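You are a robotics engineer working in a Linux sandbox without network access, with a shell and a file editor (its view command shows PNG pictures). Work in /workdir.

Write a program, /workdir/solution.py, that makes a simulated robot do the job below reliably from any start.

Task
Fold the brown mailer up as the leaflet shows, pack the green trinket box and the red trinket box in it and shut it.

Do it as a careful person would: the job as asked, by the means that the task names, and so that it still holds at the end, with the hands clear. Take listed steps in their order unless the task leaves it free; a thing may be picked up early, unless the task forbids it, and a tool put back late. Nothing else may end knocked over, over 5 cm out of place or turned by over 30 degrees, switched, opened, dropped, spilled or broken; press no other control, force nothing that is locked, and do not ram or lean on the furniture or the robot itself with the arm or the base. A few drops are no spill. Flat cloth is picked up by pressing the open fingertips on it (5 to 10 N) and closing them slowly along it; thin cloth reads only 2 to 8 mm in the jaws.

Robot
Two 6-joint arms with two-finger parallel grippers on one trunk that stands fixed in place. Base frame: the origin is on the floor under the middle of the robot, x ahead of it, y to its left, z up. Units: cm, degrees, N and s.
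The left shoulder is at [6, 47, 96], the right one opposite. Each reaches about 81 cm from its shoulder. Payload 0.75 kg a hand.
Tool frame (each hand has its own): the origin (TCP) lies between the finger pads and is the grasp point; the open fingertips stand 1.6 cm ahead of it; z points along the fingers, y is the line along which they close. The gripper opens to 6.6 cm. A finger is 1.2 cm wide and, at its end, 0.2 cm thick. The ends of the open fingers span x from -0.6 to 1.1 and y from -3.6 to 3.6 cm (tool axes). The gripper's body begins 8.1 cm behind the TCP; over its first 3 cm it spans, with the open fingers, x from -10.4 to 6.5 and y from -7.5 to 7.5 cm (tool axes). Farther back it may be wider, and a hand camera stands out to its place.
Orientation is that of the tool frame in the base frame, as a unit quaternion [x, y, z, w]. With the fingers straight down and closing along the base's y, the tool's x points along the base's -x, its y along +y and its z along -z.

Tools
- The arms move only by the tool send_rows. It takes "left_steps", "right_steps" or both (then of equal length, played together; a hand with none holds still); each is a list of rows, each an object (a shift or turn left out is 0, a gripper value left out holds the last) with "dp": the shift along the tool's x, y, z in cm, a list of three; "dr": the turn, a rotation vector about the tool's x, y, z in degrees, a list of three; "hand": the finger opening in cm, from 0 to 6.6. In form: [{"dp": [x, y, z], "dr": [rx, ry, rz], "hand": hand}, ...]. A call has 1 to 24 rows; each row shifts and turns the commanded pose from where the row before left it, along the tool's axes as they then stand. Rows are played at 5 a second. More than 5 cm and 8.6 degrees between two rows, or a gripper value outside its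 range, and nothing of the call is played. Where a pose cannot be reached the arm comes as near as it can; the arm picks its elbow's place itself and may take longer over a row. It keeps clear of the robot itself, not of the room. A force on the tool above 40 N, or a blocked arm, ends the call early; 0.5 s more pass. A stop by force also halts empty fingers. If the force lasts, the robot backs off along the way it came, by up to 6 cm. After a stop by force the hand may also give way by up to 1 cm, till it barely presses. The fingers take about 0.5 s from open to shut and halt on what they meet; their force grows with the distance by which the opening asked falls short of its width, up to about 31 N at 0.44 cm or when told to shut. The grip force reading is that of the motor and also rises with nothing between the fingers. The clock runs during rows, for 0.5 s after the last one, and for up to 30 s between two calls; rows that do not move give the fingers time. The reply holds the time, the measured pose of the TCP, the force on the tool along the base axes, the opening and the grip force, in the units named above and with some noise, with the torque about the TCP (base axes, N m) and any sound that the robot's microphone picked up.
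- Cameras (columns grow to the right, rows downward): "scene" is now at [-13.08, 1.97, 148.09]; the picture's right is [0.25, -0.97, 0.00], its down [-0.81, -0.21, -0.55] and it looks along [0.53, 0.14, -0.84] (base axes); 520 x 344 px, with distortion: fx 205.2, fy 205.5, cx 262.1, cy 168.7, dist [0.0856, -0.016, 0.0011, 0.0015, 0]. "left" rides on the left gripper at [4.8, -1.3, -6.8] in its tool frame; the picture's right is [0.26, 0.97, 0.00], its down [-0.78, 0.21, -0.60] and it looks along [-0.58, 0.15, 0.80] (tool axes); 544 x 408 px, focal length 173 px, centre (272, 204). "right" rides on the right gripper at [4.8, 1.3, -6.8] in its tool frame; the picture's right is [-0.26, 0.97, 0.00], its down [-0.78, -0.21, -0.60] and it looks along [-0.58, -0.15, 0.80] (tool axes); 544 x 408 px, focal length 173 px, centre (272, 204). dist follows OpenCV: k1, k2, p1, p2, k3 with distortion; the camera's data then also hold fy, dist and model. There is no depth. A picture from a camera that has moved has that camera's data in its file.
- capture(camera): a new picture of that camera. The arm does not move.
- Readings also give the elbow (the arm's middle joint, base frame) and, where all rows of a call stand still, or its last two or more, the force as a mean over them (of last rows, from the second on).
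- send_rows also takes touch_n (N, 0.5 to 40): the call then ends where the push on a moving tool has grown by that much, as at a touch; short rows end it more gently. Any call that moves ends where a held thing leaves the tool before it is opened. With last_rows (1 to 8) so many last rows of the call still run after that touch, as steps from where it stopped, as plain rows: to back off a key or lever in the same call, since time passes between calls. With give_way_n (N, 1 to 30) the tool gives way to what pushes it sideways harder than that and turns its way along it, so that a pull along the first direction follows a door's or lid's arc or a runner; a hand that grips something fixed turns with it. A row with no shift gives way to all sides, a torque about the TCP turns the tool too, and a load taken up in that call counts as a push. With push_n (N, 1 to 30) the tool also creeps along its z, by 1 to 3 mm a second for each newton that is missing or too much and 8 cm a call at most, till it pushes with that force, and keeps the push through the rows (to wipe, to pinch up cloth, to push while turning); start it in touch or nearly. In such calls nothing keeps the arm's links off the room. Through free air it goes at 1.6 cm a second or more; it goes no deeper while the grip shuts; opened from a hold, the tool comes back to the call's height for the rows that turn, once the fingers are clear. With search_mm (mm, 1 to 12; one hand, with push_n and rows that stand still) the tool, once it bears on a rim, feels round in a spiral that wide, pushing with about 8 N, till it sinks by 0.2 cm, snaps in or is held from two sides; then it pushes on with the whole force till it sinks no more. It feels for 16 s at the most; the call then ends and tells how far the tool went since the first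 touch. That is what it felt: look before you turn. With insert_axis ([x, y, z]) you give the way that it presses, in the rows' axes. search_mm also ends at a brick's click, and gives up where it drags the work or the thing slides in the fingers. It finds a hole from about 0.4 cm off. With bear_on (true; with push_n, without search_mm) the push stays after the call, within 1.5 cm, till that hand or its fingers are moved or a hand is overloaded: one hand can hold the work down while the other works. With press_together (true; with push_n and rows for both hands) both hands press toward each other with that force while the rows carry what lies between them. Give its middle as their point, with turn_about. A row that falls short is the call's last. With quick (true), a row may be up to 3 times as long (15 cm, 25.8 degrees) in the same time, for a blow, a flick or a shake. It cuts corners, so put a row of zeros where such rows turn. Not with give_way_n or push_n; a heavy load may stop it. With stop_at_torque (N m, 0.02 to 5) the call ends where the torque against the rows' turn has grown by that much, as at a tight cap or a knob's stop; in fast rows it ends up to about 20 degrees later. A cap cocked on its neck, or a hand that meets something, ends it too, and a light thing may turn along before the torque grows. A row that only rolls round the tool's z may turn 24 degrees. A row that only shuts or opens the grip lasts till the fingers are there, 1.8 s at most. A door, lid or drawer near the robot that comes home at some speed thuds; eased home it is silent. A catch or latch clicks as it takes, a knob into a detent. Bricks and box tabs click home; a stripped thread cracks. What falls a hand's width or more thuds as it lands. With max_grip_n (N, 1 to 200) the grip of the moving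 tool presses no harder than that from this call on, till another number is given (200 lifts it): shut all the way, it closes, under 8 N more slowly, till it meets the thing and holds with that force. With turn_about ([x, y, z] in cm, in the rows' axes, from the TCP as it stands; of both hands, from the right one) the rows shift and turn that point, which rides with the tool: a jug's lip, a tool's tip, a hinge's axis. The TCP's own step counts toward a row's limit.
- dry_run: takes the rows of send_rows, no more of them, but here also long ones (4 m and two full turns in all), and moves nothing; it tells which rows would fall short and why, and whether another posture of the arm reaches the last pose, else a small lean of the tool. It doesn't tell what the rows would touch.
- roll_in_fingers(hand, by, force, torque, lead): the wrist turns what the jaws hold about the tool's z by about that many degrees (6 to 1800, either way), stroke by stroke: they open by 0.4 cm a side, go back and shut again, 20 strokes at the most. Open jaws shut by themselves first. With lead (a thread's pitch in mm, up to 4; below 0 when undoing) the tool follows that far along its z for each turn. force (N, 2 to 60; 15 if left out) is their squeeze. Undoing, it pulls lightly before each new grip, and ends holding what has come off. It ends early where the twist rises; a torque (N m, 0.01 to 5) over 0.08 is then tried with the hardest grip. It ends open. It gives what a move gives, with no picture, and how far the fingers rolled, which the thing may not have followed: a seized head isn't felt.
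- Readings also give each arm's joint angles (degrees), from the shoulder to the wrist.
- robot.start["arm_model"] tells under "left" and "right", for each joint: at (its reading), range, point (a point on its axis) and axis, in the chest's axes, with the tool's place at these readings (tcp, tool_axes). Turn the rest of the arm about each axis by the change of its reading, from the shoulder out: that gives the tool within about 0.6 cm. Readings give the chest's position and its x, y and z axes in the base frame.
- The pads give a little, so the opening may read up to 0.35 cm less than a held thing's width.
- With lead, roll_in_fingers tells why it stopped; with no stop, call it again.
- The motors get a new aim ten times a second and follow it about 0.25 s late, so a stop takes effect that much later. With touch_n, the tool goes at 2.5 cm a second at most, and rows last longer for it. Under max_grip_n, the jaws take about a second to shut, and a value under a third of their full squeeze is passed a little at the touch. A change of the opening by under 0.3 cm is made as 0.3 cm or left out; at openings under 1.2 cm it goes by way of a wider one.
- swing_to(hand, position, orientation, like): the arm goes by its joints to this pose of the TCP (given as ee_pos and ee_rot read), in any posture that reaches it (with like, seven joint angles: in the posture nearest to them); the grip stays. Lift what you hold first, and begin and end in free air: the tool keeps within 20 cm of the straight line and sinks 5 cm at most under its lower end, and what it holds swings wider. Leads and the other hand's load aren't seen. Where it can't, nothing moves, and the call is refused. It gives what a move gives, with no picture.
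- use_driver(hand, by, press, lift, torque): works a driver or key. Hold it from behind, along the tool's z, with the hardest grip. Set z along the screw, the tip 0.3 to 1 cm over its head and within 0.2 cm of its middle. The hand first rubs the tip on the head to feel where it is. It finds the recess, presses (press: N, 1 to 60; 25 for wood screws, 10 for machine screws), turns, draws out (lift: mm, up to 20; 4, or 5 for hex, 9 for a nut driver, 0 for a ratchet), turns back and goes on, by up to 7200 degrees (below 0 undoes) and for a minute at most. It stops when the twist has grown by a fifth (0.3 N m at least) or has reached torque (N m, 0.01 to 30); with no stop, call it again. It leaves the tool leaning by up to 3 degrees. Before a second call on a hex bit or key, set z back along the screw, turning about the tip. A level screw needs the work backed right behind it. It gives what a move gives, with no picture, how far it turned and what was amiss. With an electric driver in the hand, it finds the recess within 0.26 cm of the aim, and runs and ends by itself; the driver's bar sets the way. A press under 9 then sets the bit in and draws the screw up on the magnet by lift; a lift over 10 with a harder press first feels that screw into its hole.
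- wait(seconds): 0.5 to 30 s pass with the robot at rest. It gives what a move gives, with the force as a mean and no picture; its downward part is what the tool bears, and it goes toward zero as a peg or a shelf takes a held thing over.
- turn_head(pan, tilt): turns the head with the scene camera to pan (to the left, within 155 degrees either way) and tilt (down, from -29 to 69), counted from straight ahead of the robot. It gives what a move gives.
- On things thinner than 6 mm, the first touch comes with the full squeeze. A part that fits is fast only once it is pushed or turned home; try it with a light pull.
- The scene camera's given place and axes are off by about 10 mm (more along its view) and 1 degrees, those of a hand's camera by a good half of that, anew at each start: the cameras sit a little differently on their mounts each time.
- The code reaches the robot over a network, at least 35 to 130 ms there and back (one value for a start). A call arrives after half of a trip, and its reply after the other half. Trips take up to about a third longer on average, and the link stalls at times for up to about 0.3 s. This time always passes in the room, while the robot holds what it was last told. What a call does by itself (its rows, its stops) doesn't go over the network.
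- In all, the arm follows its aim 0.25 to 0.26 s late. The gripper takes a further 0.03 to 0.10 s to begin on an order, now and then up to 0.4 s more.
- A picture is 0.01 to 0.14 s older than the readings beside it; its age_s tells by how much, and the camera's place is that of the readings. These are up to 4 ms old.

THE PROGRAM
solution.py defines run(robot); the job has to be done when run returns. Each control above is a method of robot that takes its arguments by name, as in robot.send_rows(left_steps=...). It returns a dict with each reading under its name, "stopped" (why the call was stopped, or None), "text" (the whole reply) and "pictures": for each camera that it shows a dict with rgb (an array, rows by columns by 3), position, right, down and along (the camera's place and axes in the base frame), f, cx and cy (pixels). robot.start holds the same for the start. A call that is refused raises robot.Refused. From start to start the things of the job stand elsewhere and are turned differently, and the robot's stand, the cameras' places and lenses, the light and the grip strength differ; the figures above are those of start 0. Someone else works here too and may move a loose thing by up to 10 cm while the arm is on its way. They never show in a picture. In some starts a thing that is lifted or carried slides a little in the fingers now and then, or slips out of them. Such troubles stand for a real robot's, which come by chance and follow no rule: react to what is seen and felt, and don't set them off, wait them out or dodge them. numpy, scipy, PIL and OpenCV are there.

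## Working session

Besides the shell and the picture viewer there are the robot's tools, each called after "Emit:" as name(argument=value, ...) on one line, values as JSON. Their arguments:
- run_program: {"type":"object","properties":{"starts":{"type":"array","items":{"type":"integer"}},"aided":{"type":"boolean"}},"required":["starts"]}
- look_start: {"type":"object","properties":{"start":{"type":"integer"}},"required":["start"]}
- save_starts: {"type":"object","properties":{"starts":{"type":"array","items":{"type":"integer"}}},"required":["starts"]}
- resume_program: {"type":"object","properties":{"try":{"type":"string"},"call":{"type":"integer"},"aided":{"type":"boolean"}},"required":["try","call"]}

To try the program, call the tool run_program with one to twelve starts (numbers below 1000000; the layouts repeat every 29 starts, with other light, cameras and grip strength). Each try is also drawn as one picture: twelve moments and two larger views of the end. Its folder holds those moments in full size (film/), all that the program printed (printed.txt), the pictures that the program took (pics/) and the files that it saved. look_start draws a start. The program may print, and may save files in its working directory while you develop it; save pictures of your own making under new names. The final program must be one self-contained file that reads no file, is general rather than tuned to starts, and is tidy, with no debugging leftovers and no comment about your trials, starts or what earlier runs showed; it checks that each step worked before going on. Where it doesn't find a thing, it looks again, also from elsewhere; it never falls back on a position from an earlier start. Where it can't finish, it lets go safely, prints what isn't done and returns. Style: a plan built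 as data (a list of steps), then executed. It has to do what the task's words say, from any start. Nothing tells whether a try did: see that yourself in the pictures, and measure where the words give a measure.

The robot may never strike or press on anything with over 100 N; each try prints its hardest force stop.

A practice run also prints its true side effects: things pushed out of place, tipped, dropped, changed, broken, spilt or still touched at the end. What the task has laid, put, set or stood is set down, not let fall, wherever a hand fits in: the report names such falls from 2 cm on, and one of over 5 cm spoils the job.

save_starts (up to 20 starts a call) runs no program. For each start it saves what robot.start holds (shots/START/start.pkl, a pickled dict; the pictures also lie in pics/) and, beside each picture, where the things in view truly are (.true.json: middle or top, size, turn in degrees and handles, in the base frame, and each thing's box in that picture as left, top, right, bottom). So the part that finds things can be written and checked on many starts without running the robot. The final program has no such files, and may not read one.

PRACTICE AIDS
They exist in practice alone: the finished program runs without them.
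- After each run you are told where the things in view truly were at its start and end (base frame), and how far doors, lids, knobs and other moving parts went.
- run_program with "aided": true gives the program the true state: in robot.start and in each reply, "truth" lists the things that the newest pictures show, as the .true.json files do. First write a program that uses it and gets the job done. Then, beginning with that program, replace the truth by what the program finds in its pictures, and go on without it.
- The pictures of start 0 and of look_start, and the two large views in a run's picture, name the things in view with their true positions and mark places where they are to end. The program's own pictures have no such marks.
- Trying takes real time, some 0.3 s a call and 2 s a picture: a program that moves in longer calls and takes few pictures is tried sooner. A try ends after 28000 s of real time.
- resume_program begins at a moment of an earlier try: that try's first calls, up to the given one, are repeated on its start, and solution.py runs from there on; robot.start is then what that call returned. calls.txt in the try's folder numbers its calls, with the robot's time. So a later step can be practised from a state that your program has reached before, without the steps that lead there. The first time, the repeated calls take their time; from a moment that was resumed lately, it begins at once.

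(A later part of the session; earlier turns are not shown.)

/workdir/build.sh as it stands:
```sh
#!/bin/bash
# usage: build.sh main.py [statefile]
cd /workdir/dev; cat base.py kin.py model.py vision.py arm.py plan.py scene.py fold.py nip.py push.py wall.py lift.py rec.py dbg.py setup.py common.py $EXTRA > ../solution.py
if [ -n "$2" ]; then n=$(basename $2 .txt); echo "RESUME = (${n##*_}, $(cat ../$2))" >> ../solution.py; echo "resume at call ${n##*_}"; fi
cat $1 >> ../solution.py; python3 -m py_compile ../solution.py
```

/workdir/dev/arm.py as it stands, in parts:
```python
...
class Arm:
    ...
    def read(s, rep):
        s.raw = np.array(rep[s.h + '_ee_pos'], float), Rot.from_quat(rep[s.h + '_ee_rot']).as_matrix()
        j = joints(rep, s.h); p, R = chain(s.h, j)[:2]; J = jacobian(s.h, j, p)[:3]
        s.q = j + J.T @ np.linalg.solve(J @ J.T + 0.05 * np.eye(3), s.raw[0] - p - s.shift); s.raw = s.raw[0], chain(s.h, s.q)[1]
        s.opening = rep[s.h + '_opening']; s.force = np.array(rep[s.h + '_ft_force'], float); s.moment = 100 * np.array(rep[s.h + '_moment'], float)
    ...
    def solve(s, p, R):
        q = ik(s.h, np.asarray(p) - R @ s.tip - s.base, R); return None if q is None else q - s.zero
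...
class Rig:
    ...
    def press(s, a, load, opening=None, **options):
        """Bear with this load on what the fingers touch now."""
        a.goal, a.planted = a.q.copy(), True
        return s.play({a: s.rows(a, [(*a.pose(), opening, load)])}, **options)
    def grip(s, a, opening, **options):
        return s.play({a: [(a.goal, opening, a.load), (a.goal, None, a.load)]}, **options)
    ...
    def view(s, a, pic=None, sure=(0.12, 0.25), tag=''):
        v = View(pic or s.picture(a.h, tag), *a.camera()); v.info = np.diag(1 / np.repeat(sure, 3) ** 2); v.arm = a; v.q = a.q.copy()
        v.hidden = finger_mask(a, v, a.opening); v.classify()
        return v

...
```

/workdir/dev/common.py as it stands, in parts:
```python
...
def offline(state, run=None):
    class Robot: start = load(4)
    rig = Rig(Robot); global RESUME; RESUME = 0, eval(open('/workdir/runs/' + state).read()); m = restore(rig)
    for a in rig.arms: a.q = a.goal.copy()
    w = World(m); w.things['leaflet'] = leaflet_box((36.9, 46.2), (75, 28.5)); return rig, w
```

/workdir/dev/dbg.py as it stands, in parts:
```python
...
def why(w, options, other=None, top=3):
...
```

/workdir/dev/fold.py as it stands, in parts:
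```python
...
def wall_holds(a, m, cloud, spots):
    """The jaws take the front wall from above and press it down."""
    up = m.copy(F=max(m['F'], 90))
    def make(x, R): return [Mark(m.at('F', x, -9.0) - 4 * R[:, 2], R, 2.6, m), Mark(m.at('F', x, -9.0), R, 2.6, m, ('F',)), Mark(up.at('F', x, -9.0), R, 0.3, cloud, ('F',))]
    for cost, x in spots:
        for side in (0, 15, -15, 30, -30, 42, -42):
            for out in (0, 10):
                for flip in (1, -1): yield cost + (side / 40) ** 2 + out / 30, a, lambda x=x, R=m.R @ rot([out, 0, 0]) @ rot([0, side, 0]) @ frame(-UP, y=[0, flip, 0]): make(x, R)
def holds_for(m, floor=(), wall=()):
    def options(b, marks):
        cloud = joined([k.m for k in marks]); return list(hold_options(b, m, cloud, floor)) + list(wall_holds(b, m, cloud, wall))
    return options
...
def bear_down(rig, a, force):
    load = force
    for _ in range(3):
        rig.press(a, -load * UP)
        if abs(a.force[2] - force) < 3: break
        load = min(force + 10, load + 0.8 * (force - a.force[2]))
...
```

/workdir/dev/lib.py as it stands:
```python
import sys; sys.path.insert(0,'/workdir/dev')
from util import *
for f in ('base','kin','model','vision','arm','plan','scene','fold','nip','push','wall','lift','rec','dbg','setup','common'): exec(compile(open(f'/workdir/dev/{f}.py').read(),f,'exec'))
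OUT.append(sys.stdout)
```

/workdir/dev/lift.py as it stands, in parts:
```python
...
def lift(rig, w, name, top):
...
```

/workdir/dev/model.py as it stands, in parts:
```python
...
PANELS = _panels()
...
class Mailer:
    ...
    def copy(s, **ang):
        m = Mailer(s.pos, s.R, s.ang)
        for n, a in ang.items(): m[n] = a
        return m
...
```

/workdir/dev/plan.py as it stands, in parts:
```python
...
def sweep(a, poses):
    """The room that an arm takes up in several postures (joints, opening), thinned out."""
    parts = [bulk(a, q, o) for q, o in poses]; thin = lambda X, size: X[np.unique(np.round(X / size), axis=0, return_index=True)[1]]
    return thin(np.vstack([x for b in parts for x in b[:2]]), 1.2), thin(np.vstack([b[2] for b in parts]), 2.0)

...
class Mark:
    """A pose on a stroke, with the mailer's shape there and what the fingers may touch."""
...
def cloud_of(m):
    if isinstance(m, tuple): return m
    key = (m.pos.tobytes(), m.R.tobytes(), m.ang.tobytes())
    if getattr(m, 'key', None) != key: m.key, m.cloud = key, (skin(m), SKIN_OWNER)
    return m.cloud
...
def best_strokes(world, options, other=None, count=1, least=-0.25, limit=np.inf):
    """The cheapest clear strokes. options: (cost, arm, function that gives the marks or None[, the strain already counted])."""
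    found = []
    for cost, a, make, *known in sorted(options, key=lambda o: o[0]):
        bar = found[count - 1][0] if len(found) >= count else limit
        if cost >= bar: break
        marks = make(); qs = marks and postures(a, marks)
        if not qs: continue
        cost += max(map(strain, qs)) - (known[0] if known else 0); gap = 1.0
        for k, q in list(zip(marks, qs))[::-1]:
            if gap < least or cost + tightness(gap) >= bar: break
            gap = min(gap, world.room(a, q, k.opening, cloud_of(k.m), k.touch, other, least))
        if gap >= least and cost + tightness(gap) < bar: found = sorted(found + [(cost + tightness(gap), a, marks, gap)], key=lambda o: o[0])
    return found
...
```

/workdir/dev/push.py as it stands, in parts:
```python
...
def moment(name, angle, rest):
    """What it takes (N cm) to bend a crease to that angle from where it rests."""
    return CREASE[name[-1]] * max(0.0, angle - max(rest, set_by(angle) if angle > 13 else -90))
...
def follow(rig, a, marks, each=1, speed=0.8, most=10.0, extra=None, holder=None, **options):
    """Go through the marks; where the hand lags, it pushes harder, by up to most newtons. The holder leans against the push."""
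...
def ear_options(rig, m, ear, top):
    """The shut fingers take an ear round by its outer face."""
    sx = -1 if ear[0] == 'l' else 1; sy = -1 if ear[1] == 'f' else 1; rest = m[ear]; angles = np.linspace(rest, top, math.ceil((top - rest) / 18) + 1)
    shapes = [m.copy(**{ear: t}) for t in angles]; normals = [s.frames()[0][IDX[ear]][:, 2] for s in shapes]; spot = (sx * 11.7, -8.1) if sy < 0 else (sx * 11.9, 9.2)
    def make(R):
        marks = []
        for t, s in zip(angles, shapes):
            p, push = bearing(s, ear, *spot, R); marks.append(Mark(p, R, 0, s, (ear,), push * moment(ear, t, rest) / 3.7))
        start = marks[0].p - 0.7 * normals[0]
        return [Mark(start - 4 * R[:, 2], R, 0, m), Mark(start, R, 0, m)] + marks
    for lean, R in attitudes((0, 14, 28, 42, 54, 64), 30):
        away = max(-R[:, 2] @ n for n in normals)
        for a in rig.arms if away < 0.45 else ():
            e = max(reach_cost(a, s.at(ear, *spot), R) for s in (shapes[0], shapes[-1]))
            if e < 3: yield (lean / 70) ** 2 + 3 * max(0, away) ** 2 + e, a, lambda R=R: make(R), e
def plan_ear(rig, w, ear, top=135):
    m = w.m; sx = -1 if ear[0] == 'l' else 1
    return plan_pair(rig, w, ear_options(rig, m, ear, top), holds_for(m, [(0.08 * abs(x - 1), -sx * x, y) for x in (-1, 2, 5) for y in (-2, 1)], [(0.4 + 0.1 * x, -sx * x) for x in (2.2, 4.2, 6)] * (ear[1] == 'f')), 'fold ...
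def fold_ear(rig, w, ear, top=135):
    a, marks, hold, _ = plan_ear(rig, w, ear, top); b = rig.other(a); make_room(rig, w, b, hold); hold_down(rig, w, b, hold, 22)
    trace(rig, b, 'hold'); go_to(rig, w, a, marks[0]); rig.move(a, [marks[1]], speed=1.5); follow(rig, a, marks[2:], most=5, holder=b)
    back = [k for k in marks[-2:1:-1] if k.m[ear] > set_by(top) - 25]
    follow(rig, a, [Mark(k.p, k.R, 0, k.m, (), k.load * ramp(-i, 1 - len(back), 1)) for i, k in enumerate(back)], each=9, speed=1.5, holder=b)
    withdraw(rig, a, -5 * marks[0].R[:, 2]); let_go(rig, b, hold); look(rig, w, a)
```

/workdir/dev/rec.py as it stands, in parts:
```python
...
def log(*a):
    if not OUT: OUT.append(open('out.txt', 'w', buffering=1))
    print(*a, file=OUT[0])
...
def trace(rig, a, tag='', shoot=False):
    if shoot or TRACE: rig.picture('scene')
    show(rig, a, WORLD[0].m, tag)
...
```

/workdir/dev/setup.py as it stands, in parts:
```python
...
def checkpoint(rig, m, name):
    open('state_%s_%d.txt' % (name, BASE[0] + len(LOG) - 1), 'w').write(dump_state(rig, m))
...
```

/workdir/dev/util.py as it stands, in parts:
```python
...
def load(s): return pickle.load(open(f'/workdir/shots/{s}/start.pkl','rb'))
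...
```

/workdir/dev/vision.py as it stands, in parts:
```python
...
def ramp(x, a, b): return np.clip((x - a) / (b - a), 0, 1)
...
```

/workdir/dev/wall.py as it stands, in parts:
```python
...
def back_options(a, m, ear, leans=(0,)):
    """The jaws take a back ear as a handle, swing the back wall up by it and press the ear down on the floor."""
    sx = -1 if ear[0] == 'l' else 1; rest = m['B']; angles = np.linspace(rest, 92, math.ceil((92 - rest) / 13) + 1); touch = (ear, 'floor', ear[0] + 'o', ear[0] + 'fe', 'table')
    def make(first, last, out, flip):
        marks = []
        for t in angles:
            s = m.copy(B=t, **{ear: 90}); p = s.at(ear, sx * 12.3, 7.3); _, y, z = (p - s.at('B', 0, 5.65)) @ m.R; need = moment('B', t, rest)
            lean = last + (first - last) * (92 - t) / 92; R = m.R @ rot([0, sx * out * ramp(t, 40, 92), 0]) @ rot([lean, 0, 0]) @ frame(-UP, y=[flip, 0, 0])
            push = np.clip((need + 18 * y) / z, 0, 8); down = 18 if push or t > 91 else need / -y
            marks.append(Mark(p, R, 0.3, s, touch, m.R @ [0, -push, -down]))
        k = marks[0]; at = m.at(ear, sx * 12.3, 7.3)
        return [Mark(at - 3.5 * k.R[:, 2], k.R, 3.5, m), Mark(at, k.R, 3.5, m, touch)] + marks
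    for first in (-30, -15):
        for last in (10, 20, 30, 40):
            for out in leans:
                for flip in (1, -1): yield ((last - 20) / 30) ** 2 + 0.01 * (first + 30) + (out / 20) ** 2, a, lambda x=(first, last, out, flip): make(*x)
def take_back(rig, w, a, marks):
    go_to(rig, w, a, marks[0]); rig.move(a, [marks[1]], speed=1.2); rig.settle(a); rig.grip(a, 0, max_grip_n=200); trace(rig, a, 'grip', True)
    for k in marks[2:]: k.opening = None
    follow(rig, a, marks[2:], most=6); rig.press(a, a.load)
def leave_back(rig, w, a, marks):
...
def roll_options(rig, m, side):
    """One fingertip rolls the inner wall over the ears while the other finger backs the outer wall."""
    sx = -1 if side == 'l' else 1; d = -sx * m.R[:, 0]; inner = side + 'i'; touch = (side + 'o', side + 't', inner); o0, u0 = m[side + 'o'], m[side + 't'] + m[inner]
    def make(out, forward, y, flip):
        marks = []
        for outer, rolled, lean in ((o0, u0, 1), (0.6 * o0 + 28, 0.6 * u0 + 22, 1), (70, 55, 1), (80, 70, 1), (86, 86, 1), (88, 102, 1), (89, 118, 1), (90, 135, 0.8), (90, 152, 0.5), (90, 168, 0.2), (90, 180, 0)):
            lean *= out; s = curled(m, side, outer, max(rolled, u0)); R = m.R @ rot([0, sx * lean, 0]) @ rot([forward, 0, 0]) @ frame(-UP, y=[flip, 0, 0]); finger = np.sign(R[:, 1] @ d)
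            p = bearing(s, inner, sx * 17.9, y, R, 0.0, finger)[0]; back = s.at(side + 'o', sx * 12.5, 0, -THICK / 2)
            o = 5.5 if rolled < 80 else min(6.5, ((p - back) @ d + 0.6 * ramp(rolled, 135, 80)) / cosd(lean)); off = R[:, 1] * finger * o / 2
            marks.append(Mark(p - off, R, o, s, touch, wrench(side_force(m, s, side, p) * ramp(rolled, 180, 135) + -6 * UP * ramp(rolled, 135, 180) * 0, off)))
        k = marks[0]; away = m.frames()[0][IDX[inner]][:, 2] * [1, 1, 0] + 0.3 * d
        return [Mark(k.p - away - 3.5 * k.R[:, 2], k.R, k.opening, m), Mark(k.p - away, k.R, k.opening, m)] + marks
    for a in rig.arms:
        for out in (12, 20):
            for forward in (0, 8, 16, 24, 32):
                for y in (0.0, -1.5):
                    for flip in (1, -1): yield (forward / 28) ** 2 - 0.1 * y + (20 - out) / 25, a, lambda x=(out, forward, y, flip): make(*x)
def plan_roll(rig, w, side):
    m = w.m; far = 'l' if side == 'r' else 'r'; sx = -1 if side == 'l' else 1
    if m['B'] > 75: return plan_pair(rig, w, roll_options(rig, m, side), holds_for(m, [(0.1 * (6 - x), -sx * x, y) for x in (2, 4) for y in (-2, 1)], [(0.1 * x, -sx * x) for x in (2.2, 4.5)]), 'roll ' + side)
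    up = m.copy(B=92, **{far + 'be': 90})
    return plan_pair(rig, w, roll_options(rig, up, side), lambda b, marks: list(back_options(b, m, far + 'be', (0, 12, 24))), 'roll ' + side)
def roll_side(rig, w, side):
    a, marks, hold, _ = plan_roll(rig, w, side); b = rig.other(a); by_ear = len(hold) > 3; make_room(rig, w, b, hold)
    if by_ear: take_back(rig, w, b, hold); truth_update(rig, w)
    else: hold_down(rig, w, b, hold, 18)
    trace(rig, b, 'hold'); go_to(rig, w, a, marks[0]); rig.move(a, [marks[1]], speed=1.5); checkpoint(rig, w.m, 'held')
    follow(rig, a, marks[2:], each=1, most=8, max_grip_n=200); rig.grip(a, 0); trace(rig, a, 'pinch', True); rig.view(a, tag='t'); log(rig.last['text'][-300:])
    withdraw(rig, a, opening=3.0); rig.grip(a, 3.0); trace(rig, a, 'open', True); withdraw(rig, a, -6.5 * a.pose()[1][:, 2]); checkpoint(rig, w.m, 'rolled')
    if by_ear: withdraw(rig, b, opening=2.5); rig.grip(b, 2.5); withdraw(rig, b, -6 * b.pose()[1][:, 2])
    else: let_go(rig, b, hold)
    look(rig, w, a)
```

```bash
cd /workdir
python3 - <<'EOF'
s=open('/workdir/dev/push.py').read()
s=s.replace("""    shapes = [m.copy(**{ear: t}) for t in angles]; normals""","""    wall = lambda t: {'F': 86} if sy < 0 else {'B': m['B'] + (min(m['B'], 18) - m['B']) * ramp(t, 100, 175)}
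    shapes = [m.copy(**{ear: t}, **wall(t)) for t in angles]; normals""")
s=s.replace("Mark(p, R, 0, s, (ear,), push * moment(ear, t, rest) / 3.7)","Mark(p, R, 0, s, (ear, PANELS[ear][0]) if t > 150 else (ear,), push * moment(ear, t, rest) / 3.7)")
s=s.replace("def plan_ear(rig, w, ear, top=135)","def plan_ear(rig, w, ear, top=174)").replace("def fold_ear(rig, w, ear, top=135)","def fold_ear(rig, w, ear, top=174)")
s=s.replace("""holds_for(m, [(0.08 * abs(x - 1), -sx * x, y) for x in (-1, 2, 5) for y in (-2, 1)], [(0.4 + 0.1 * x, -sx * x) for x in (2.2, 4.2, 6)] * (ear[1] == 'f'))""",
"""holds_for(m, [(0.08 * abs(x - 1), -sx * x, y) for x in (-1, 2, 5) for y in (-2, 1)] * (ear[1] == 'b'), [(0.1 * x, -sx * x) for x in (2.2, 4.2, 6)] * (ear[1] == 'f'))""")
open('/workdir/dev/push.py','w').write(s)
s=open('/workdir/dev/fold.py').read()
s=s.replace("up = m.copy(F=max(m['F'], 90))","up = m.copy(F=max(m['F'], 87))")
open('/workdir/dev/fold.py','w').write(s)
s=open('/workdir/dev/wall.py').read()
s=s.replace("list(back_options(b, m, far + 'be', (0, 12, 24)))","list(back_options(b, m, far + 'be'))")
open('/workdir/dev/wall.py','w').write(s)
EOF
cat > /tmp/a.py <<'EOF'
exec(open('/workdir/dev/lib.py').read())
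import time
rig,w=offline('029_start4/state_carried_296.txt'); print(w.m)
for ear in ('rbe','rfe','lfe'):
    t=time.time()
    try: plan_ear(rig,w,ear)
    except Trouble as e: print(e); why(w,list(ear_options(rig,w.m,ear,174)))
    print('%.1fs'%(time.time()-t)); w.m[ear]=88
w.m=w.m.copy(ro=34,rt=30)
plan_roll(rig,w,'r')
EOF
python3 /tmp/a.py
```

```text
F=86 B=40 lfe=-34 lbe=88 rfe=-34 | [36.88  3.47 74.14] -86.2
plan fold rbe right cost 3.93 gaps 0.12 1.00 z [-0.6  -0.3  -0.74] x [-0.36 -0.73  0.58] hold [-2.   -2.    0.24] [ 0.  0. -1.]
0.4s
plan fold rfe right cost 3.77 gaps 0.34 0.36 z [ 0.  0. -1.] x [-0.56 -0.83  0.  ] hold [-2.2  -5.83  3.35] [ 0.67  0.   -0.74]
3.4s
plan fold lfe left cost 3.33 gaps 0.21 0.67 z [ 0.  0. -1.] x [ 1.   -0.07  0.  ] hold [ 2.2  -5.83  3.35] [-0.67 -0.   -0.74]
3.0sTraceback (most recent call last):
  File "/tmp/a.py", line 10, in <module>
    plan_roll(rig,w,'r')
    ~~~~~~~~~^^^^^^^^^^^
  File "wall", line 57, in plan_roll
  File "fold", line 36, in plan_pair
Trouble: no room for both hands to roll r
```

```bash
cd /workdir && cat > /tmp/a.py <<'EOF'
exec(open('/workdir/dev/lib.py').read())
import time
rig,w=offline('029_start4/state_carried_296.txt'); w.m=m=w.m.copy(ro=34,rt=30,rbe=88,rfe=88,lfe=88,B=35)
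up = m.copy(B=92, lbe=90)
why(w,list(roll_options(rig,up,'r')),top=6)
S=best_strokes(w,[o for o in roll_options(rig,up,'r') if o[1] is rig.right],count=4,limit=8)
for cost,a,marks,gap in S:
    print(cost,gap, marks[1].R[:,2]@m.R, marks[1].R[:,0]@m.R)
    why(w,list(back_options(rig.left,m,'lbe')),sweep(a, [(a.solve(k.p, k.R), k.opening) for k in marks]),top=3)
EOF
python3 /tmp/a.py
```

```text
   31 reachable; {'l0far': 40, 'r1q5': 1, 'r0q4': 8}
    right c0.2 s0.6 gap 0.02 mark 12 finger-rfe z[-0.3 0.1 -0.9] x[0.0 1.0 0.1]
    right c0.6 s0.1 gap -0.00 mark 9 finger-rfe z[-0.2 0.1 -1.0] x[0.0 1.0 0.1]
    right c0.8 s0.4 gap -0.01 mark 9 finger-rfe z[-0.2 0.3 -0.9] x[0.1 1.0 0.3]
    right c0.6 s0.4 gap -0.05 mark 9 finger-rfe z[-0.2 0.3 -0.9] x[0.1 1.0 0.3]
    right c0.5 s0.2 gap -0.12 mark 6 body-T z[-0.2 0.0 -1.0] x[0.0 1.0 0.0]
    right c0.5 s1.8 gap 0.02 mark 12 finger-rfe z[-0.3 0.3 -0.9] x[0.1 1.0 0.3]
3.1786042870959865 -0.0042794115630017115 [-0.21  0.14 -0.97] [0.03 0.99 0.14]
   16 reachable; {}
    left c0.0 s0.0 gap -0.70 mark 7 hand z[0.0 -0.2 -1.0] x[0.0 1.0 -0.2]
    left c0.1 s0.0 gap -0.70 mark 7 hand z[0.0 0.0 -1.0] x[0.0 1.0 0.0]
    left c0.1 s0.0 gap -0.70 mark 6 hand z[0.0 -0.1 -1.0] x[0.0 1.0 -0.1]
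3.261095478117646 0.02182926848225908 [-0.34  0.14 -0.93] [0.05 0.99 0.13]
   16 reachable; {}
    left c0.0 s0.0 gap -0.45 mark 7 hand z[0.0 -0.2 -1.0] x[0.0 1.0 -0.2]
    left c0.1 s0.0 gap -0.45 mark 7 hand z[0.0 0.0 -1.0] x[0.0 1.0 0.0]
    left c0.4 s0.0 gap -0.66 mark 6 hand z[0.0 -0.1 -1.0] x[0.0 -1.0 0.1]
3.7509731389387877 -0.0058238584549813455 [-0.2   0.28 -0.94] [0.06 0.96 0.27]
   16 reachable; {}
    left c0.0 s0.0 gap -0.70 mark 7 hand z[0.0 -0.2 -1.0] x[0.0 1.0 -0.2]
    left c0.1 s0.0 gap -0.70 mark 7 hand z[0.0 0.0 -1.0] x[0.0 1.0 0.0]
    left c0.1 s0.0 gap -0.74 mark 7 hand z[0.0 -0.1 -1.0] x[0.0 1.0 -0.1]
3.7735128267035796 -0.051746013750115116 [-0.2   0.28 -0.94] [0.06 0.96 0.27]
   16 reachable; {}
    left c0.0 s0.0 gap -0.74 mark 7 hand z[0.0 -0.2 -1.0] x[0.0 1.0 -0.2]
    left c0.1 s0.0 gap -0.74 mark 7 hand z[0.0 -0.1 -1.0] x[0.0 1.0 -0.1]
    left c0.1 s0.0 gap -0.74 mark 7 hand z[0.0 0.0 -1.0] x[0.0 1.0 0.0]
3.816994122061812 -0.11741078818834061 [-0.21 -0.   -0.98] [0. 1. 0.]
   16 reachable; {}
    left c0.0 s0.0 gap -0.69 mark 7 hand z[0.0 -0.2 -1.0] x[0.0 1.0 -0.2]
    left c0.1 s0.0 gap -0.69 mark 7 hand z[0.0 -0.1 -1.0] x[0.0 1.0 -0.1]
    left c0.1 s0.0 gap -0.69 mark 7 hand z[0.0 0.0 -1.0] x[0.0 1.0 0.0]
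4.6353145417766495 0.020837159350690637 [-0.33  0.28 -0.9 ] [0.09 0.96 0.26]
   16 reachable; {}
    left c0.0 s0.0 gap -0.70 mark 7 hand z[0.0 -0.2 -1.0] x[0.0 1.0 -0.2]
    left c0.1 s0.0 gap -0.70 mark 7 hand z[0.0 -0.1 -1.0] x[0.0 1.0 -0.1]
    left c0.1 s0.0 gap -0.70 mark 7 hand z[0.0 0.0 -1.0] x[0.0 1.0 0.0]
4.669265034998634 -0.05680929937258267 [-0.33  0.28 -0.9 ] [0.09 0.96 0.26]
   16 reachable; {}
    left c0.0 s0.0 gap -0.70 mark 7 hand z[0.0 -0.2 -1.0] x[0.0 1.0 -0.2]
    left c0.1 s0.0 gap -0.70 mark 7 hand z[0.0 -0.1 -1.0] x[0.0 1.0 -0.1]
    left c0.1 s0.0 gap -0.70 mark 7 hand z[0.0 0.0 -1.0] x[0.0 1.0 0.0]
```

```bash
cd /workdir && python3 - <<'EOF'
s=open('/workdir/dev/wall.py').read()
s=s.replace("lean *= out; s = curled","lean = 6 + lean * (out - 6); s = curled")
s=s.replace("touch = (side + 'o', side + 't', inner); o0","touch = (side + 'o', side + 't', inner, side + 'fe', side + 'be'); o0")
open('/workdir/dev/wall.py','w').write(s)
s=open('/workdir/dev/plan.py').read()
s=s.replace("cloud_of(k.m), k.touch, other, least))","cloud_of(k.m), k.touch, other if len(marks) < 4 or k is marks[-1] else None, least))")
open('/workdir/dev/plan.py','w').write(s)
EOF
cat >> /tmp/a.py <<'EOF'
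plan_roll(rig,w,'r')
EOF
python3 /tmp/a.py | tail -1
cat > dev/e15.py <<'EOF'
def main(rig, w):
    for ear in ('rbe', 'rfe', 'lfe'):
        fold_ear(rig, w, ear); checkpoint(rig, w.m, ear)
    for i in range(4):
        lift(rig, w, 'ri', 82); checkpoint(rig, w.m, 'ri')
        if w.m['ro'] > 30: break
    roll_side(rig, w, 'r'); checkpoint(rig, w.m, 'r')
EOF
./build.sh e15.py runs/029_start4/state_carried_296.txt
```

```text
plan roll r right cost 2.30 gaps 0.87 0.26 z [-0.34  0.14 -0.93] x [0.05 0.99 0.13] hold [-8.   1.3  1.5] [ 0.    0.34 -0.94]
resume at call 296
```

Emit:
resume_program(try="029_start4", call=296, aided=true)

```text
start 4: the program ran to its end; ended at 572 s after 281 calls; force stops 0; side effects: none; picture: runs/033_start4/film.png
truly, at the start (base frame, cm): brown mailer middle [36.8, 13.6, 74.1], turned -76.0 degrees; green trinket box middle [57.3, -11.4, 75.7], turned 76.0 degrees; brown mailer inside top [37.2, 13.7, 74.3], turned -76.0 degrees; red trinket box middle [59.2, -4.3, 75.7], turned 76.0 degrees; brown mailer front wall middle [28.8, 11.6, 74.1], turned to 0.0 degrees (shut 90.0, open 0.0); brown mailer left front ear middle [26.4, 21.8, 74.1], turned to -0.0 degrees (shut 90.0, open 0.0); brown mailer left outer wall middle [34.2, 24.3, 74.1], turned to -0.0 degrees (shut 90.0, open 0.0); brown mailer left wall top middle [33.5, 27.2, 74.1], turned to 0.0 degrees (shut 90.0, open 0.0); brown mailer left inner wall middle [32.8, 30.0, 74.1], turned to 0.0 degrees (shut 90.0, open 0.0); brown mailer back wall middle [44.9, 15.6, 74.1], turned to -0.0 degrees (shut 90.0, open 0.0); brown mailer left back ear middle [42.3, 25.7, 74.1], turned to 0.0 degrees (shut 90.0, open 0.0); brown mailer right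 front ear middle [31.4, 1.5, 74.1], turned to -0.0 degrees (shut 90.0, open 0.0); brown mailer right outer wall middle [39.5, 2.9, 74.1], turned to -0.0 degrees (shut 90.0, open 0.0); brown mailer right wall top middle [40.2, 0.0, 74.1], turned to 0.0 degrees (shut 90.0, open 0.0); brown mailer right back ear middle [47.3, 5.4, 74.1], turned to 0.0 degrees (shut 90.0, open 0.0); brown mailer lid middle [52.8, 17.5, 74.1], turned to -0.0 degrees (shut 90.0, open 0.0)
truly, at the end (base frame, cm): brown mailer middle [36.8, 3.5, 75.4], turned -83.0 degrees; brown mailer inside top [37.2, 3.6, 75.4], turned -83.0 degrees; red trinket box middle [59.2, -4.3, 75.7], turned 76.0 degrees; brown mailer left front ear middle [33.3, 11.0, 78.6], turned to 92.1 degrees (shut 90.0, open 0.0); brown mailer right inner wall middle [39.2, -5.7, 81.2], turned to 62.2 degrees (shut 90.0, open 0.0); brown mailer right wall top middle [39.2, -8.0, 79.7], turned to 39.0 degrees (shut 90.0, open 0.0); brown mailer left outer wall middle [35.5, 14.4, 75.4], turned to 0.4 degrees (shut 90.0, open 0.0); brown mailer right outer wall middle [38.5, -6.4, 77.4], turned to 50.0 degrees (shut 90.0, open 0.0); brown mailer left wall top middle [35.2, 17.4, 75.4], turned to -0.0 degrees (shut 90.0, open 0.0); brown mailer left back ear middle [42.8, 12.4, 77.4], turned to 87.9 degrees (shut 90.0, open 0.0); brown mailer front wall middle [31.8, 2.9, 79.2], turned to 88.2 degrees (shut 90.0, open 0.0); brown mailer left inner wall middle [34.8, 20.3, 75.5], turned to -0.0 degrees (shut 90.0, open 0.0); brown mailer right back ear middle [44.7, -3.7, 77.4], turned to 87.3 degrees (shut 90.0, open 0.0); brown mailer back wall middle [44.8, 4.5, 75.1], turned to 33.7 degrees (shut 90.0, open 0.0);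 brown mailer left lid wing middle [51.3, 14.4, 78.1], turned to 0.2 degrees (shut 90.0, open 0.0); brown mailer lid middle [52.3, 5.4, 78.0], turned to -0.2 degrees (shut 90.0, open 0.0)
truly, parts that move: brown mailer front wall turns from 90 (shut) to 0 (open) degrees: 0 at the start, 0 to 89.9 on the way, 88.2 at the end; brown mailer left front ear turns from 90 (shut) to 0 (open) degrees: -0 at the start, -34 to 172 on the way, 92.1 at the end; brown mailer left outer wall turns from 90 (shut) to 0 (open) degrees: -0 at the start, -0 to 2 on the way, 0.4 at the end; brown mailer left wall top turns from 90 (shut) to 0 (open) degrees: 0 at the start, 0 to 0 on the way, -0 at the end; brown mailer left inner wall turns from 90 (shut) to 0 (open) degrees: 0 at the start, 0 to 0 on the way, -0 at the end; brown mailer back wall turns from 90 (shut) to 0 (open) degrees: -0 at the start, -0 to 92.5 on the way, 33.7 at the end; brown mailer left back ear turns from 90 (shut) to 0 (open) degrees: 0 at the start, 0 to 93.8 on the way, 87.9 at the end; brown mailer right front ear turns from 90 (shut) to 0 (open) degrees: -0 at the start, -34 to 172 on the way, 89.7 at the end
```

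```bash
cd /workdir && cat runs/033_start4/out.txt; ls runs/033_start4
```

```text
plan fold rbe right cost 4.08 gaps 0.08 1.00 z [-0.6  -0.3  -0.74] x [ 0.8  -0.16 -0.58] hold [-2.    1.    0.24] [ 0.  0. -1.]
hold l304 [-2.4 0.9 0.2] e[0 0 0] F[8 5 19] o0.0 g23 B=40 F=86 lbe=88 lfe=-34 rfe=-34 |37.6 3.5 -87
follow x[0 0 0] r312 [11.9 9.1 1.4] e[0 -1 -1] F[-3 6 -2] o0.0 g26 
follow x[0 0 0] r314 [12.0 8.2 2.5] e[0 -1 0] F[-1 7 -3] o0.0 g26 B=46 rbe=11
follow x[0 0 0] r316 [11.8 7.5 3.4] e[1 0 -1] F[-2 7 -4] o0.0 g26 B=50 rbe=22
follow x[0 0 0] r318 [10.6 6.3 4.6] e[-4 -3 1] F[-2 7 -4] o0.0 g26 rbe=54
follow x[0 1 0] r320 [9.5 5.6 5.2] e[-5 -5 1] F[0 3 -3] o0.0 g25 B=48 rbe=78
follow x[0 2 -1] r322 [8.6 5.7 5.7] e[-2 -2 3] F[5 -4 2] o0.0 g26 B=44 rbe=88
follow x[0 3 -2] r324 [7.5 5.8 5.7] e[-1 -1 2] F[4 -5 3] o0.0 g26 rbe=102
follow x[-1 3 -3] r326 [6.5 6.7 5.2] e[1 1 1] F[3 -5 4] o0.0 g26 B=36 rbe=119
follow x[-1 3 -3] r328 [5.9 7.5 3.8] e[5 1 -6] F[4 -6 3] o0.0 g26 B=31 rbe=141
follow x[-2 4 -2] r330 [5.2 8.4 2.5] e[6 2 -8] F[4 -7 2] o0.0 g26 B=26 rbe=166
follow x[-2 3 0] r332 [4.9 9.0 1.6] e[7 2 -6] F[4 -6 5] o0.0 g26 B=11 L=3 rbe=172 rw=3
follow x[0 0 0] r334 [10.1 6.2 5.2] e[2 1 1] F[-4 6 -3] o0.0 g26 B=25 L=0 rbe=92 rw=1
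  => B=25 F=86 lbe=88 lfe=-34 rbe=92 rfe=-34 |37.6 3.6 -87
plan fold rfe right cost 3.79 gaps 0.34 0.36 z [ 0.  0. -1.] x [-0.56 -0.83  0.  ] hold [-2.2  -5.83  3.35] [ 0.67  0.   -0.74]
hold l349 [-2.1 -5.9 3.5] e[0 0 0] F[0 -1 20] o0.2 g33 F=89 |37.1 3.5 -87
follow x[0 0 0] r358 [10.4 -9.4 2.4] e[4 0 0] F[3 -2 2] o0.0 g26 rfe=-26
follow x[-2 1 -1] r360 [11.1 -8.4 2.5] e[1 5 1] F[-5 2 -1] o0.0 g26 rfe=-8
follow x[-1 0 -1] r362 [12.1 -7.5 2.5] e[4 4 0] F[-4 2 -2] o0.0 g25 rfe=3
follow x[-2 -1 -1] r364 [12.1 -6.8 2.6] e[0 -4 1] F[3 -3 2] o0.0 g26 rfe=10
follow x[-3 1 -2] r366 [11.7 -5.1 2.7] e[-2 -2 1] F[3 -4 2] o0.0 g26 rfe=31
follow x[-3 1 -3] r368 [11.2 -4.0 2.8] e[-2 -3 1] F[4 -5 2] o0.0 g26 rfe=48
follow x[-3 2 -3] r370 [10.5 -3.3 2.9] e[-3 -4 1] F[3 -5 2] o0.0 g26 rfe=67
follow x[-3 2 -4] r372 [9.5 -2.6 2.9] e[-3 -4 1] F[5 -4 1] o0.0 g25 rfe=86
follow x[-2 3 -4] r374 [7.9 -2.6 2.9] e[-5 -7 1] F[4 -2 2] o0.0 g26 rfe=111
follow x[-2 3 -4] r376 [6.5 -2.9 2.7] e[-6 -9 -1] F[5 -2 3] o0.0 g26 rfe=132
follow x[-1 4 -3] r378 [5.6 -3.4 2.6] e[-2 -8 -2] F[6 -4 2] o0.0 g26 rfe=151
follow x[-1 4 -2] r380 [4.9 -4.1 2.5] e[-2 -8 -2] F[6 -4 1] o0.0 g25 rfe=171
follow x[-1 5 -2] r382 [4.7 -4.1 2.5] e[3 -1 -2] F[6 -1 2] o0.0 g26 
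follow x[0 0 0] r384 [10.8 -2.9 2.9] e[1 0 1] F[-5 3 -2] o0.0 g26 rfe=93
  => B=26 F=88 lbe=88 lfe=-34 rbe=92 rfe=93 |37.3 3.6 -86
plan fold lfe left cost 3.06 gaps 0.46 0.38 z [ 0.  0. -1.] x [ 0.43 -0.9   0.  ] hold [ 2.2  -5.77  3.35] [-0.67 -0.   -0.74]
hold r401 [2.2 -5.8 3.4] e[0 0 -1] F[0 0 19] o0.2 g33 F=89 |37.1 3.7 -86
follow x[0 0 0] l406 [-10.0 -9.1 2.4] e[1 2 1] F[3 2 -4] o0.0 g24 
follow x[0 0 0] l408 [-10.9 -8.2 2.7] e[1 5 3] F[5 2 -3] o0.0 g24 lfe=-12
follow x[-1 -2 -1] l410 [-11.6 -7.4 2.7] e[1 3 2] F[4 0 -2] o0.0 g24 lfe=2
follow x[-1 -2 -2] l412 [-12.2 -6.9 2.4] e[-1 -4 -1] F[-4 -3 2] o0.0 g24 lfe=10
follow x[-1 -1 -1] l414 [-12.0 -5.0 2.7] e[0 0 0] F[-4 -3 2] o0.0 g24 lfe=33
follow x[-1 -1 -2] l416 [-11.1 -3.8 2.8] e[1 -2 1] F[-4 -3 2] o0.0 g24 lfe=50
follow x[-1 -1 -2] l418 [-10.5 -3.3 2.8] e[2 -4 0] F[-4 -3 2] o0.0 g24 lfe=67
follow x[-1 0 -2] l420 [-9.7 -2.6 2.9] e[1 -4 1] F[-4 -3 2] o0.0 g24 lfe=88
follow x[-1 1 -3] l422 [-8.3 -2.1 2.9] e[2 -2 0] F[-5 -2 2] o0.0 g24 lfe=107
follow x[-1 1 -3] l424 [-6.9 -2.5 2.8] e[3 -5 -1] F[-5 -3 3] o0.0 g24 lfe=130
follow x[-1 2 -3] l426 [-5.7 -3.2 2.6] e[2 -6 -2] F[-5 -2 2] o0.0 g24 lfe=150
follow x[-2 3 -2] l428 [-5.1 -3.9 2.5] e[-1 -5 -2] F[-4 0 1] o0.0 g24 lfe=169
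follow x[-1 4 -2] l430 [-4.9 -4.0 2.4] e[-5 1 -3] F[-6 1 3] o0.0 g24 lfe=172
follow x[0 0 0] l432 [-10.5 -2.6 3.0] e[2 3 2] F[4 3 -2] o0.0 g24 lfe=92
  => B=27 F=88 lbe=88 lfe=92 rbe=92 rfe=93 |37.1 3.6 -86
plan lift ri right cost 0.30 gaps 1.00 1.00 z [-0.1 -0.  -1. ] x [-0. -1.  0.] hold [ 1.   -1.5   0.36] [ 0.2  -0.14 -0.97]
hold l447 [0.9 -1.5 0.3] e[0 0 0] F[3 2 23] o0.0 g24 
land r456 [17.1 -0.1 0.0] e[0 -1 -1] F[1 -1 2] o6.0 g0 
squeeze r459 [17.2 -0.1 0.1] e[1 0 0] F[9 -1 2] o4.1 g9 
pry r461 [17.3 -0.1 0.3] e[2 -1 -3] F[6 1 -3] o3.7 g4 
pry r463 [17.2 -0.1 1.4] e[2 -1 -3] F[7 1 -2] o3.7 g4 ri=4 ro=3 rt=4
pry r465 [16.9 -0.1 2.7] e[2 -1 -2] F[6 1 -1] o3.7 g3 ri=9 ro=5 rt=10
pry r467 [16.3 0.0 4.2] e[2 0 -3] F[6 0 -2] o3.7 g3 ri=14 ro=9 rt=15
pry r469 [15.0 -0.1 6.1] e[1 -1 0] F[2 1 -1] o2.5 g0 ri=17 ro=13 rt=33
pry r471 [13.5 -0.1 7.7] e[-1 -1 2] F[5 -2 0] o0.3 g7 ri=15 ro=23 rt=49
  => B=27 F=88 lbe=88 lfe=92 rbe=92 rfe=93 ri=4 ro=5 rt=22 |37.1 3.7 -86
plan lift ri right cost 1.30 gaps 0.85 0.73 z [-0.21 -0.   -0.98] x [ 0. -1. -0.] hold [-3.    0.5   0.44] [ 0.47 -0.04 -0.88]
hold l483 [-3.3 0.3 0.4] e[0 0 0] F[3 2 24] o0.0 g24 
follow x[0 0 0] r491 [16.2 -0.1 2.9] e[-4 -1 2] F[3 -2 1] o3.5 g1 ri=5 rt=25
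follow x[1 0 0] r493 [16.2 -0.2 3.3] e[-2 -2 -1] F[-1 1 -3] o3.5 g1 ro=8
follow x[1 0 0] r495 [16.1 -0.1 4.1] e[1 -1 -2] F[1 0 -3] o3.5 g0 ro=10
follow x[1 1 0] r497 [15.4 0.0 5.5] e[2 0 -1] F[1 1 -4] o3.5 g0 ro=15 rt=29
follow x[0 1 0] r499 [14.1 0.2 6.9] e[2 2 0] F[1 0 -3] o3.5 g1 ri=9 ro=20 rt=36
follow x[0 1 0] r501 [12.5 0.3 8.1] e[2 3 1] F[5 -3 0] o3.5 g0 ri=11 ro=27 rt=41
follow x[-1 0 0] r503 [10.4 0.2 8.9] e[0 2 1] F[7 -2 1] o3.5 g1 ri=13 ro=36 rt=48
follow x[0 0 -1] r505 [8.2 -0.2 9.2] e[-2 -2 0] F[6 -2 1] o3.5 g1 ro=46 rt=56
follow x[0 0 -1] r507 [6.0 -0.2 9.0] e[-2 -2 -1] F[4 -3 1] o3.5 g1 ro=58 rt=61
follow x[0 0 0] r509 [4.1 -0.3 8.5] e[-1 -3 -1] F[6 -3 2] o3.5 g0 ro=70 rt=65
follow x[0 0 0] r511 [13.8 0.1 7.0] e[-1 1 1] F[-4 4 -2] o3.5 g0 ri=5 ro=32 rt=32
  => B=27 F=88 lbe=88 lfe=92 rbe=92 rfe=93 ri=5 ro=32 rt=32 |37.1 3.7 -86
plan roll r right cost 2.37 gaps 0.87 0.24 z [-0.34  0.14 -0.93] x [0.05 0.99 0.13] hold [-8.   1.3  1.5] [ 0.    0.34 -0.94]
grip l521 [-8.1 5.1 4.6] e[1 -1 -1] F[4 5 0] o0.2 g33  |37.2 3.7 -85
follow x[0 0 0] l523 [-8.2 5.0 4.6] e[-2 -2 -1] F[-4 -5 1] o0.2 g33  |37.0 3.8 -85
follow x[1 1 0] l525 [-8.2 4.6 4.5] e[-2 2 0] F[4 4 5] o0.2 g33 B=33
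follow x[1 0 0] l527 [-8.2 4.1 4.3] e[-2 5 1] F[4 5 8] o0.2 g33 B=39
follow x[1 -1 0] l529 [-8.3 3.6 4.1] e[-3 8 4] F[2 6 9] o0.2 g33 B=45 |37.1 3.7 -84
follow x[1 -2 -1] l531 [-8.2 2.4 3.3] e[-2 3 2] F[2 5 9] o0.2 g33 B=61
follow x[2 -2 -2] l533 [-8.2 1.8 2.6] e[-2 1 1] F[2 5 8] o0.2 g33 B=73
follow x[3 -2 -3] l535 [-8.0 1.5 1.9] e[0 2 3] F[0 3 29] o0.2 g34 B=81 lbe=91 lfe=94
hold l537 [-8.0 1.8 2.0] e[0 0 0] F[1 4 15] o0.2 g33 
follow x[0 0 0] r545 [18.3 -2.2 5.5] e[1 -1 1] F[3 -3 0] o5.5 g0  |37.0 3.7 -85
follow x[-1 1 -1] r547 [14.9 -2.0 7.6] e[-1 0 2] F[3 -3 0] o5.5 g0 ro=48 rt=36
follow x[-1 1 -1] r549 [10.3 -2.0 8.3] e[-5 -1 4] F[5 -3 1] o5.5 g0 ri=7 ro=72 rt=44
follow x[0 1 -2] r551 [8.2 -2.0 7.0] e[-2 -2 -1] F[4 -2 2] o5.5 g0 ri=12 ro=78 rt=61
follow x[1 1 -2] r553 [6.9 -2.0 5.3] e[0 -3 -4] F[3 -3 3] o5.0 g1 ri=14 ro=83 rt=79
follow x[1 1 -1] r555 [6.6 -2.0 4.1] e[0 -3 -4] F[4 -3 5] o5.0 g1 rbe=97 ri=38 ro=88 rt=70
follow x[1 1 0] r557 [6.7 -1.8 2.8] e[1 -1 -5] F[0 -2 3] o4.6 g0 rbe=89 ri=58
follow x[1 1 2] r559 [7.1 -1.8 1.7] e[4 -1 -8] F[3 -2 4] o3.6 g1 ri=80
follow x[1 1 5] r561 [7.2 -1.7 1.7] e[1 0 -2] F[3 -3 3] o2.7 g1 ri=89 rt=68
STOP stopped in row 2 (right hand): the held thing left the tool; the commanded pose is now the measured one []
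follow x[1 0 6] r563 [7.5 -1.8 1.7] e[0 0 0] F[-1 0 1] o1.8 g3 rfe=90 ri=105 ro=89 rt=63
follow x[2 0 6] r565 [7.7 -1.8 2.2] e[-2 0 5] F[2 -3 -2] o1.1 g12 lo=2 rbe=90 ri=114 |37.0 3.7 -85 t2
pinch r567 [7.8 -1.8 2.2] e[-1 0 4] F[0 -3 -2] o1.0 g27 ri=116
rce: 26.6
right_joint angles: [55.1, 39.5, 0.0, 86.8, 0.2, 42.8, -125.1]
right_elbow: [19.52, -27.6, 115.4]
right joints allow a turn about the tool's z of: [300.0, -50.0]
chest position: [-0.0, 0.01, 96.0]
chest axes: [[1.0, 0.0, 0.0], [0.0, 1.0, 0.0], [0.0, 0.0, 1.0]]
head pan, tilt: [-11.3, 60.7]
open r571 [7.5 -1.8 2.2] e[-3 0 1] F[-3 1 1] o3.0 g0 ri=102 rt=56 |37.0 3.7 -85 t1
  => B=34 F=88 lbe=88 lfe=92 rbe=87 ri=62 ro=50 rt=39 |36.8 3.5 -83 t13
calls.txt
film
film.png
log.pkl
out.txt
pics
printed.txt
solution.py
state_held_543.txt
state_lfe_438.txt
state_r_577.txt
state_rbe_338.txt
state_rfe_390.txt
state_ri_476.txt
state_ri_515.txt
state_rolled_572.txt
```

```bash
cd /workdir
python3 - <<'EOF'
s=open('/workdir/dev/wall.py').read()
s=s.replace("sx * 12.3, 7.3","sx * 11.2, 7.5").replace("touch = (ear, 'floor', ear[0] + 'o', ear[0] + 'fe', 'table')","touch = (ear, 'floor', ear[0] + 'o', 'table')")
s=s.replace("push = np.clip((need + 18 * y) / z, 0, 8); down = 18 if push or t > 91 else need / -y","push = np.clip((need + 18 * y) / z, 0, 8); down = 18 if push else 24 if t > 91 else need / -y")
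s=s.replace("for last in (10, 20, 30, 40):","for last in (5, 12, 20, 28):")
s=s.replace("follow(rig, a, marks[2:], most=6); rig.press(a, a.load)","follow(rig, a, marks[2:], most=6); bear_down(rig, a, 24)")
s=s.replace("rig.grip(a, 0); trace(rig, a, 'pinch', True); rig.view(a, tag='t'); log(rig.last['text'][-300:])","checkpoint(rig, w.m, 'shut'); rig.grip(a, 0); trace(rig, a, 'pinch', True); rig.view(a, tag='t'); checkpoint(rig, w.m, 'pinch')")
open('/workdir/dev/wall.py','w').write(s)
EOF
grep -n "sound" -r runs/0*/calls.txt | head -3; python3 - <<'EOF'
import pickle
L=pickle.load(open('/workdir/runs/033_start4/log.pkl','rb'))
ks=set()
for t,rep,a in L: ks|=set(rep)
print(ks)
EOF
cat > dev/e15.py <<'EOF'
def main(rig, w):
    roll_side(rig, w, 'r'); checkpoint(rig, w.m, 'r')
EOF
./build.sh e15.py runs/033_start4/state_ri_515.txt
```

```text
{'chest position', 'truth', 'chest axes', 'pictures', 'left_ft_force', 'right_ft_force', 'left_ee_rot', 'left_moment', 'right_joint angles', 'left_joint angles', "left joints allow a turn about the tool's z of", 'left_elbow', 'arm_model', 'right_elbow', 'right_ee_pos', 'taken', 'left_grip_force', 'right_grip_force', "right joints allow a turn about the tool's z of", 'head pan, tilt', 'right_ee_rot', 'left_ee_pos', 'right_moment', 'stopped in row 2 (right hand)', 'right_opening', 'stopped', 'clock', 'left_opening'}
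resume at call 515
```

Emit:
resume_program(try="033_start4", call=515, aided=true)

```text
start 4: the program ran to its end; ended at 579 s after 67 calls; force stops 3, the hardest at 49 N; side effects: none; picture: runs/034_start4/film.png
truly, at the start (base frame, cm): brown mailer middle [36.8, 13.6, 74.1], turned -76.0 degrees; green trinket box middle [57.3, -11.4, 75.7], turned 76.0 degrees; brown mailer inside top [37.2, 13.7, 74.3], turned -76.0 degrees; red trinket box middle [59.2, -4.3, 75.7], turned 76.0 degrees; brown mailer front wall middle [28.8, 11.6, 74.1], turned to 0.0 degrees (shut 90.0, open 0.0); brown mailer left front ear middle [26.4, 21.8, 74.1], turned to -0.0 degrees (shut 90.0, open 0.0); brown mailer left outer wall middle [34.2, 24.3, 74.1], turned to -0.0 degrees (shut 90.0, open 0.0); brown mailer left wall top middle [33.5, 27.2, 74.1], turned to 0.0 degrees (shut 90.0, open 0.0); brown mailer left inner wall middle [32.8, 30.0, 74.1], turned to 0.0 degrees (shut 90.0, open 0.0); brown mailer back wall middle [44.9, 15.6, 74.1], turned to -0.0 degrees (shut 90.0, open 0.0); brown mailer left back ear middle [42.3, 25.7, 74.1], turned to 0.0 degrees (shut 90.0, open 0.0); brown mailer right front ear middle [31.4, 1.5, 74.1], turned to -0.0 degrees (shut 90.0, open 0.0); brown mailer right outer wall middle [39.5, 2.9, 74.1], turned to -0.0 degrees (shut 90.0, open 0.0); brown mailer right wall top middle [40.2, 0.0, 74.1], turned to 0.0 degrees (shut 90.0, open 0.0); brown mailer right back ear middle [47.3, 5.4, 74.1], turned to 0.0 degrees (shut 90.0, open 0.0); brown mailer lid middle [52.8, 17.5, 74.1], turned to -0.0 degrees (shut 90.0, open 0.0)
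truly, at the end (base frame, cm): brown mailer middle [39.1, 6.7, 74.1], turned -81.0 degrees; brown mailer inside top [39.5, 6.8, 74.3], turned -81.0 degrees; red trinket box middle [59.2, -4.3, 75.7], turned 76.0 degrees; brown mailer left front ear middle [34.6, 14.1, 76.8], turned to 91.4 degrees (shut 90.0, open 0.0); brown mailer left back ear middle [43.3, 15.6, 77.7], turned to 88.0 degrees (shut 90.0, open 0.0); brown mailer left outer wall middle [37.4, 17.6, 74.2], turned to 0.8 degrees (shut 90.0, open 0.0); brown mailer right inner wall middle [41.1, -5.6, 80.3], turned to 3.9 degrees (shut 90.0, open 0.0); brown mailer front wall middle [33.4, 5.8, 76.8], turned to 88.0 degrees (shut 90.0, open 0.0); brown mailer left wall top middle [36.9, 20.5, 74.2], turned to -0.0 degrees (shut 90.0, open 0.0); brown mailer right front ear middle [37.1, -1.5, 76.8], turned to 92.9 degrees (shut 90.0, open 0.0); brown mailer right wall top middle [41.1, -5.9, 77.3], turned to 60.3 degrees (shut 90.0, open 0.0); brown mailer left inner wall middle [36.4, 23.4, 74.3], turned to -0.0 degrees (shut 90.0, open 0.0); brown mailer right outer wall middle [40.8, -3.7, 75.6], turned to 32.4 degrees (shut 90.0, open 0.0); brown mailer back wall middle [46.4, 7.9, 76.1], turned to 47.9 degrees (shut 90.0, open 0.0); brown mailer left lid wing middle [50.5, 17.8, 82.3], turned to 0.2 degrees (shut 90.0, open 0.0); brown mailer right back ear middle [45.8, -0.2, 77.7], turned to 91.6 degrees (shut 90.0, open 0.0)
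truly, parts that move: brown mailer front wall turns from 90 (shut) to 0 (open) degrees: 0 at the start, 0 to 89.9 on the way, 88 at the end; brown mailer left front ear turns from 90 (shut) to 0 (open) degrees: -0 at the start, -34 to 172 on the way, 91.4 at the end; brown mailer left outer wall turns from 90 (shut) to 0 (open) degrees: -0 at the start, -0 to 2.7 on the way, 0.8 at the end; brown mailer left wall top turns from 90 (shut) to 0 (open) degrees: 0 at the start, 0 to 0 on the way, -0 at the end; brown mailer left inner wall turns from 90 (shut) to 0 (open) degrees: 0 at the start, 0 to 0 on the way, -0 at the end; brown mailer back wall turns from 90 (shut) to 0 (open) degrees: -0 at the start, -0 to 92.5 on the way, 47.9 at the end; brown mailer left back ear turns from 90 (shut) to 0 (open) degrees: 0 at the start, 0 to 90.3 on the way, 88 at the end; brown mailer right front ear turns from 90 (shut) to 0 (open) degrees: -0 at the start, -34 to 172 on the way, 92.9 at the end
```

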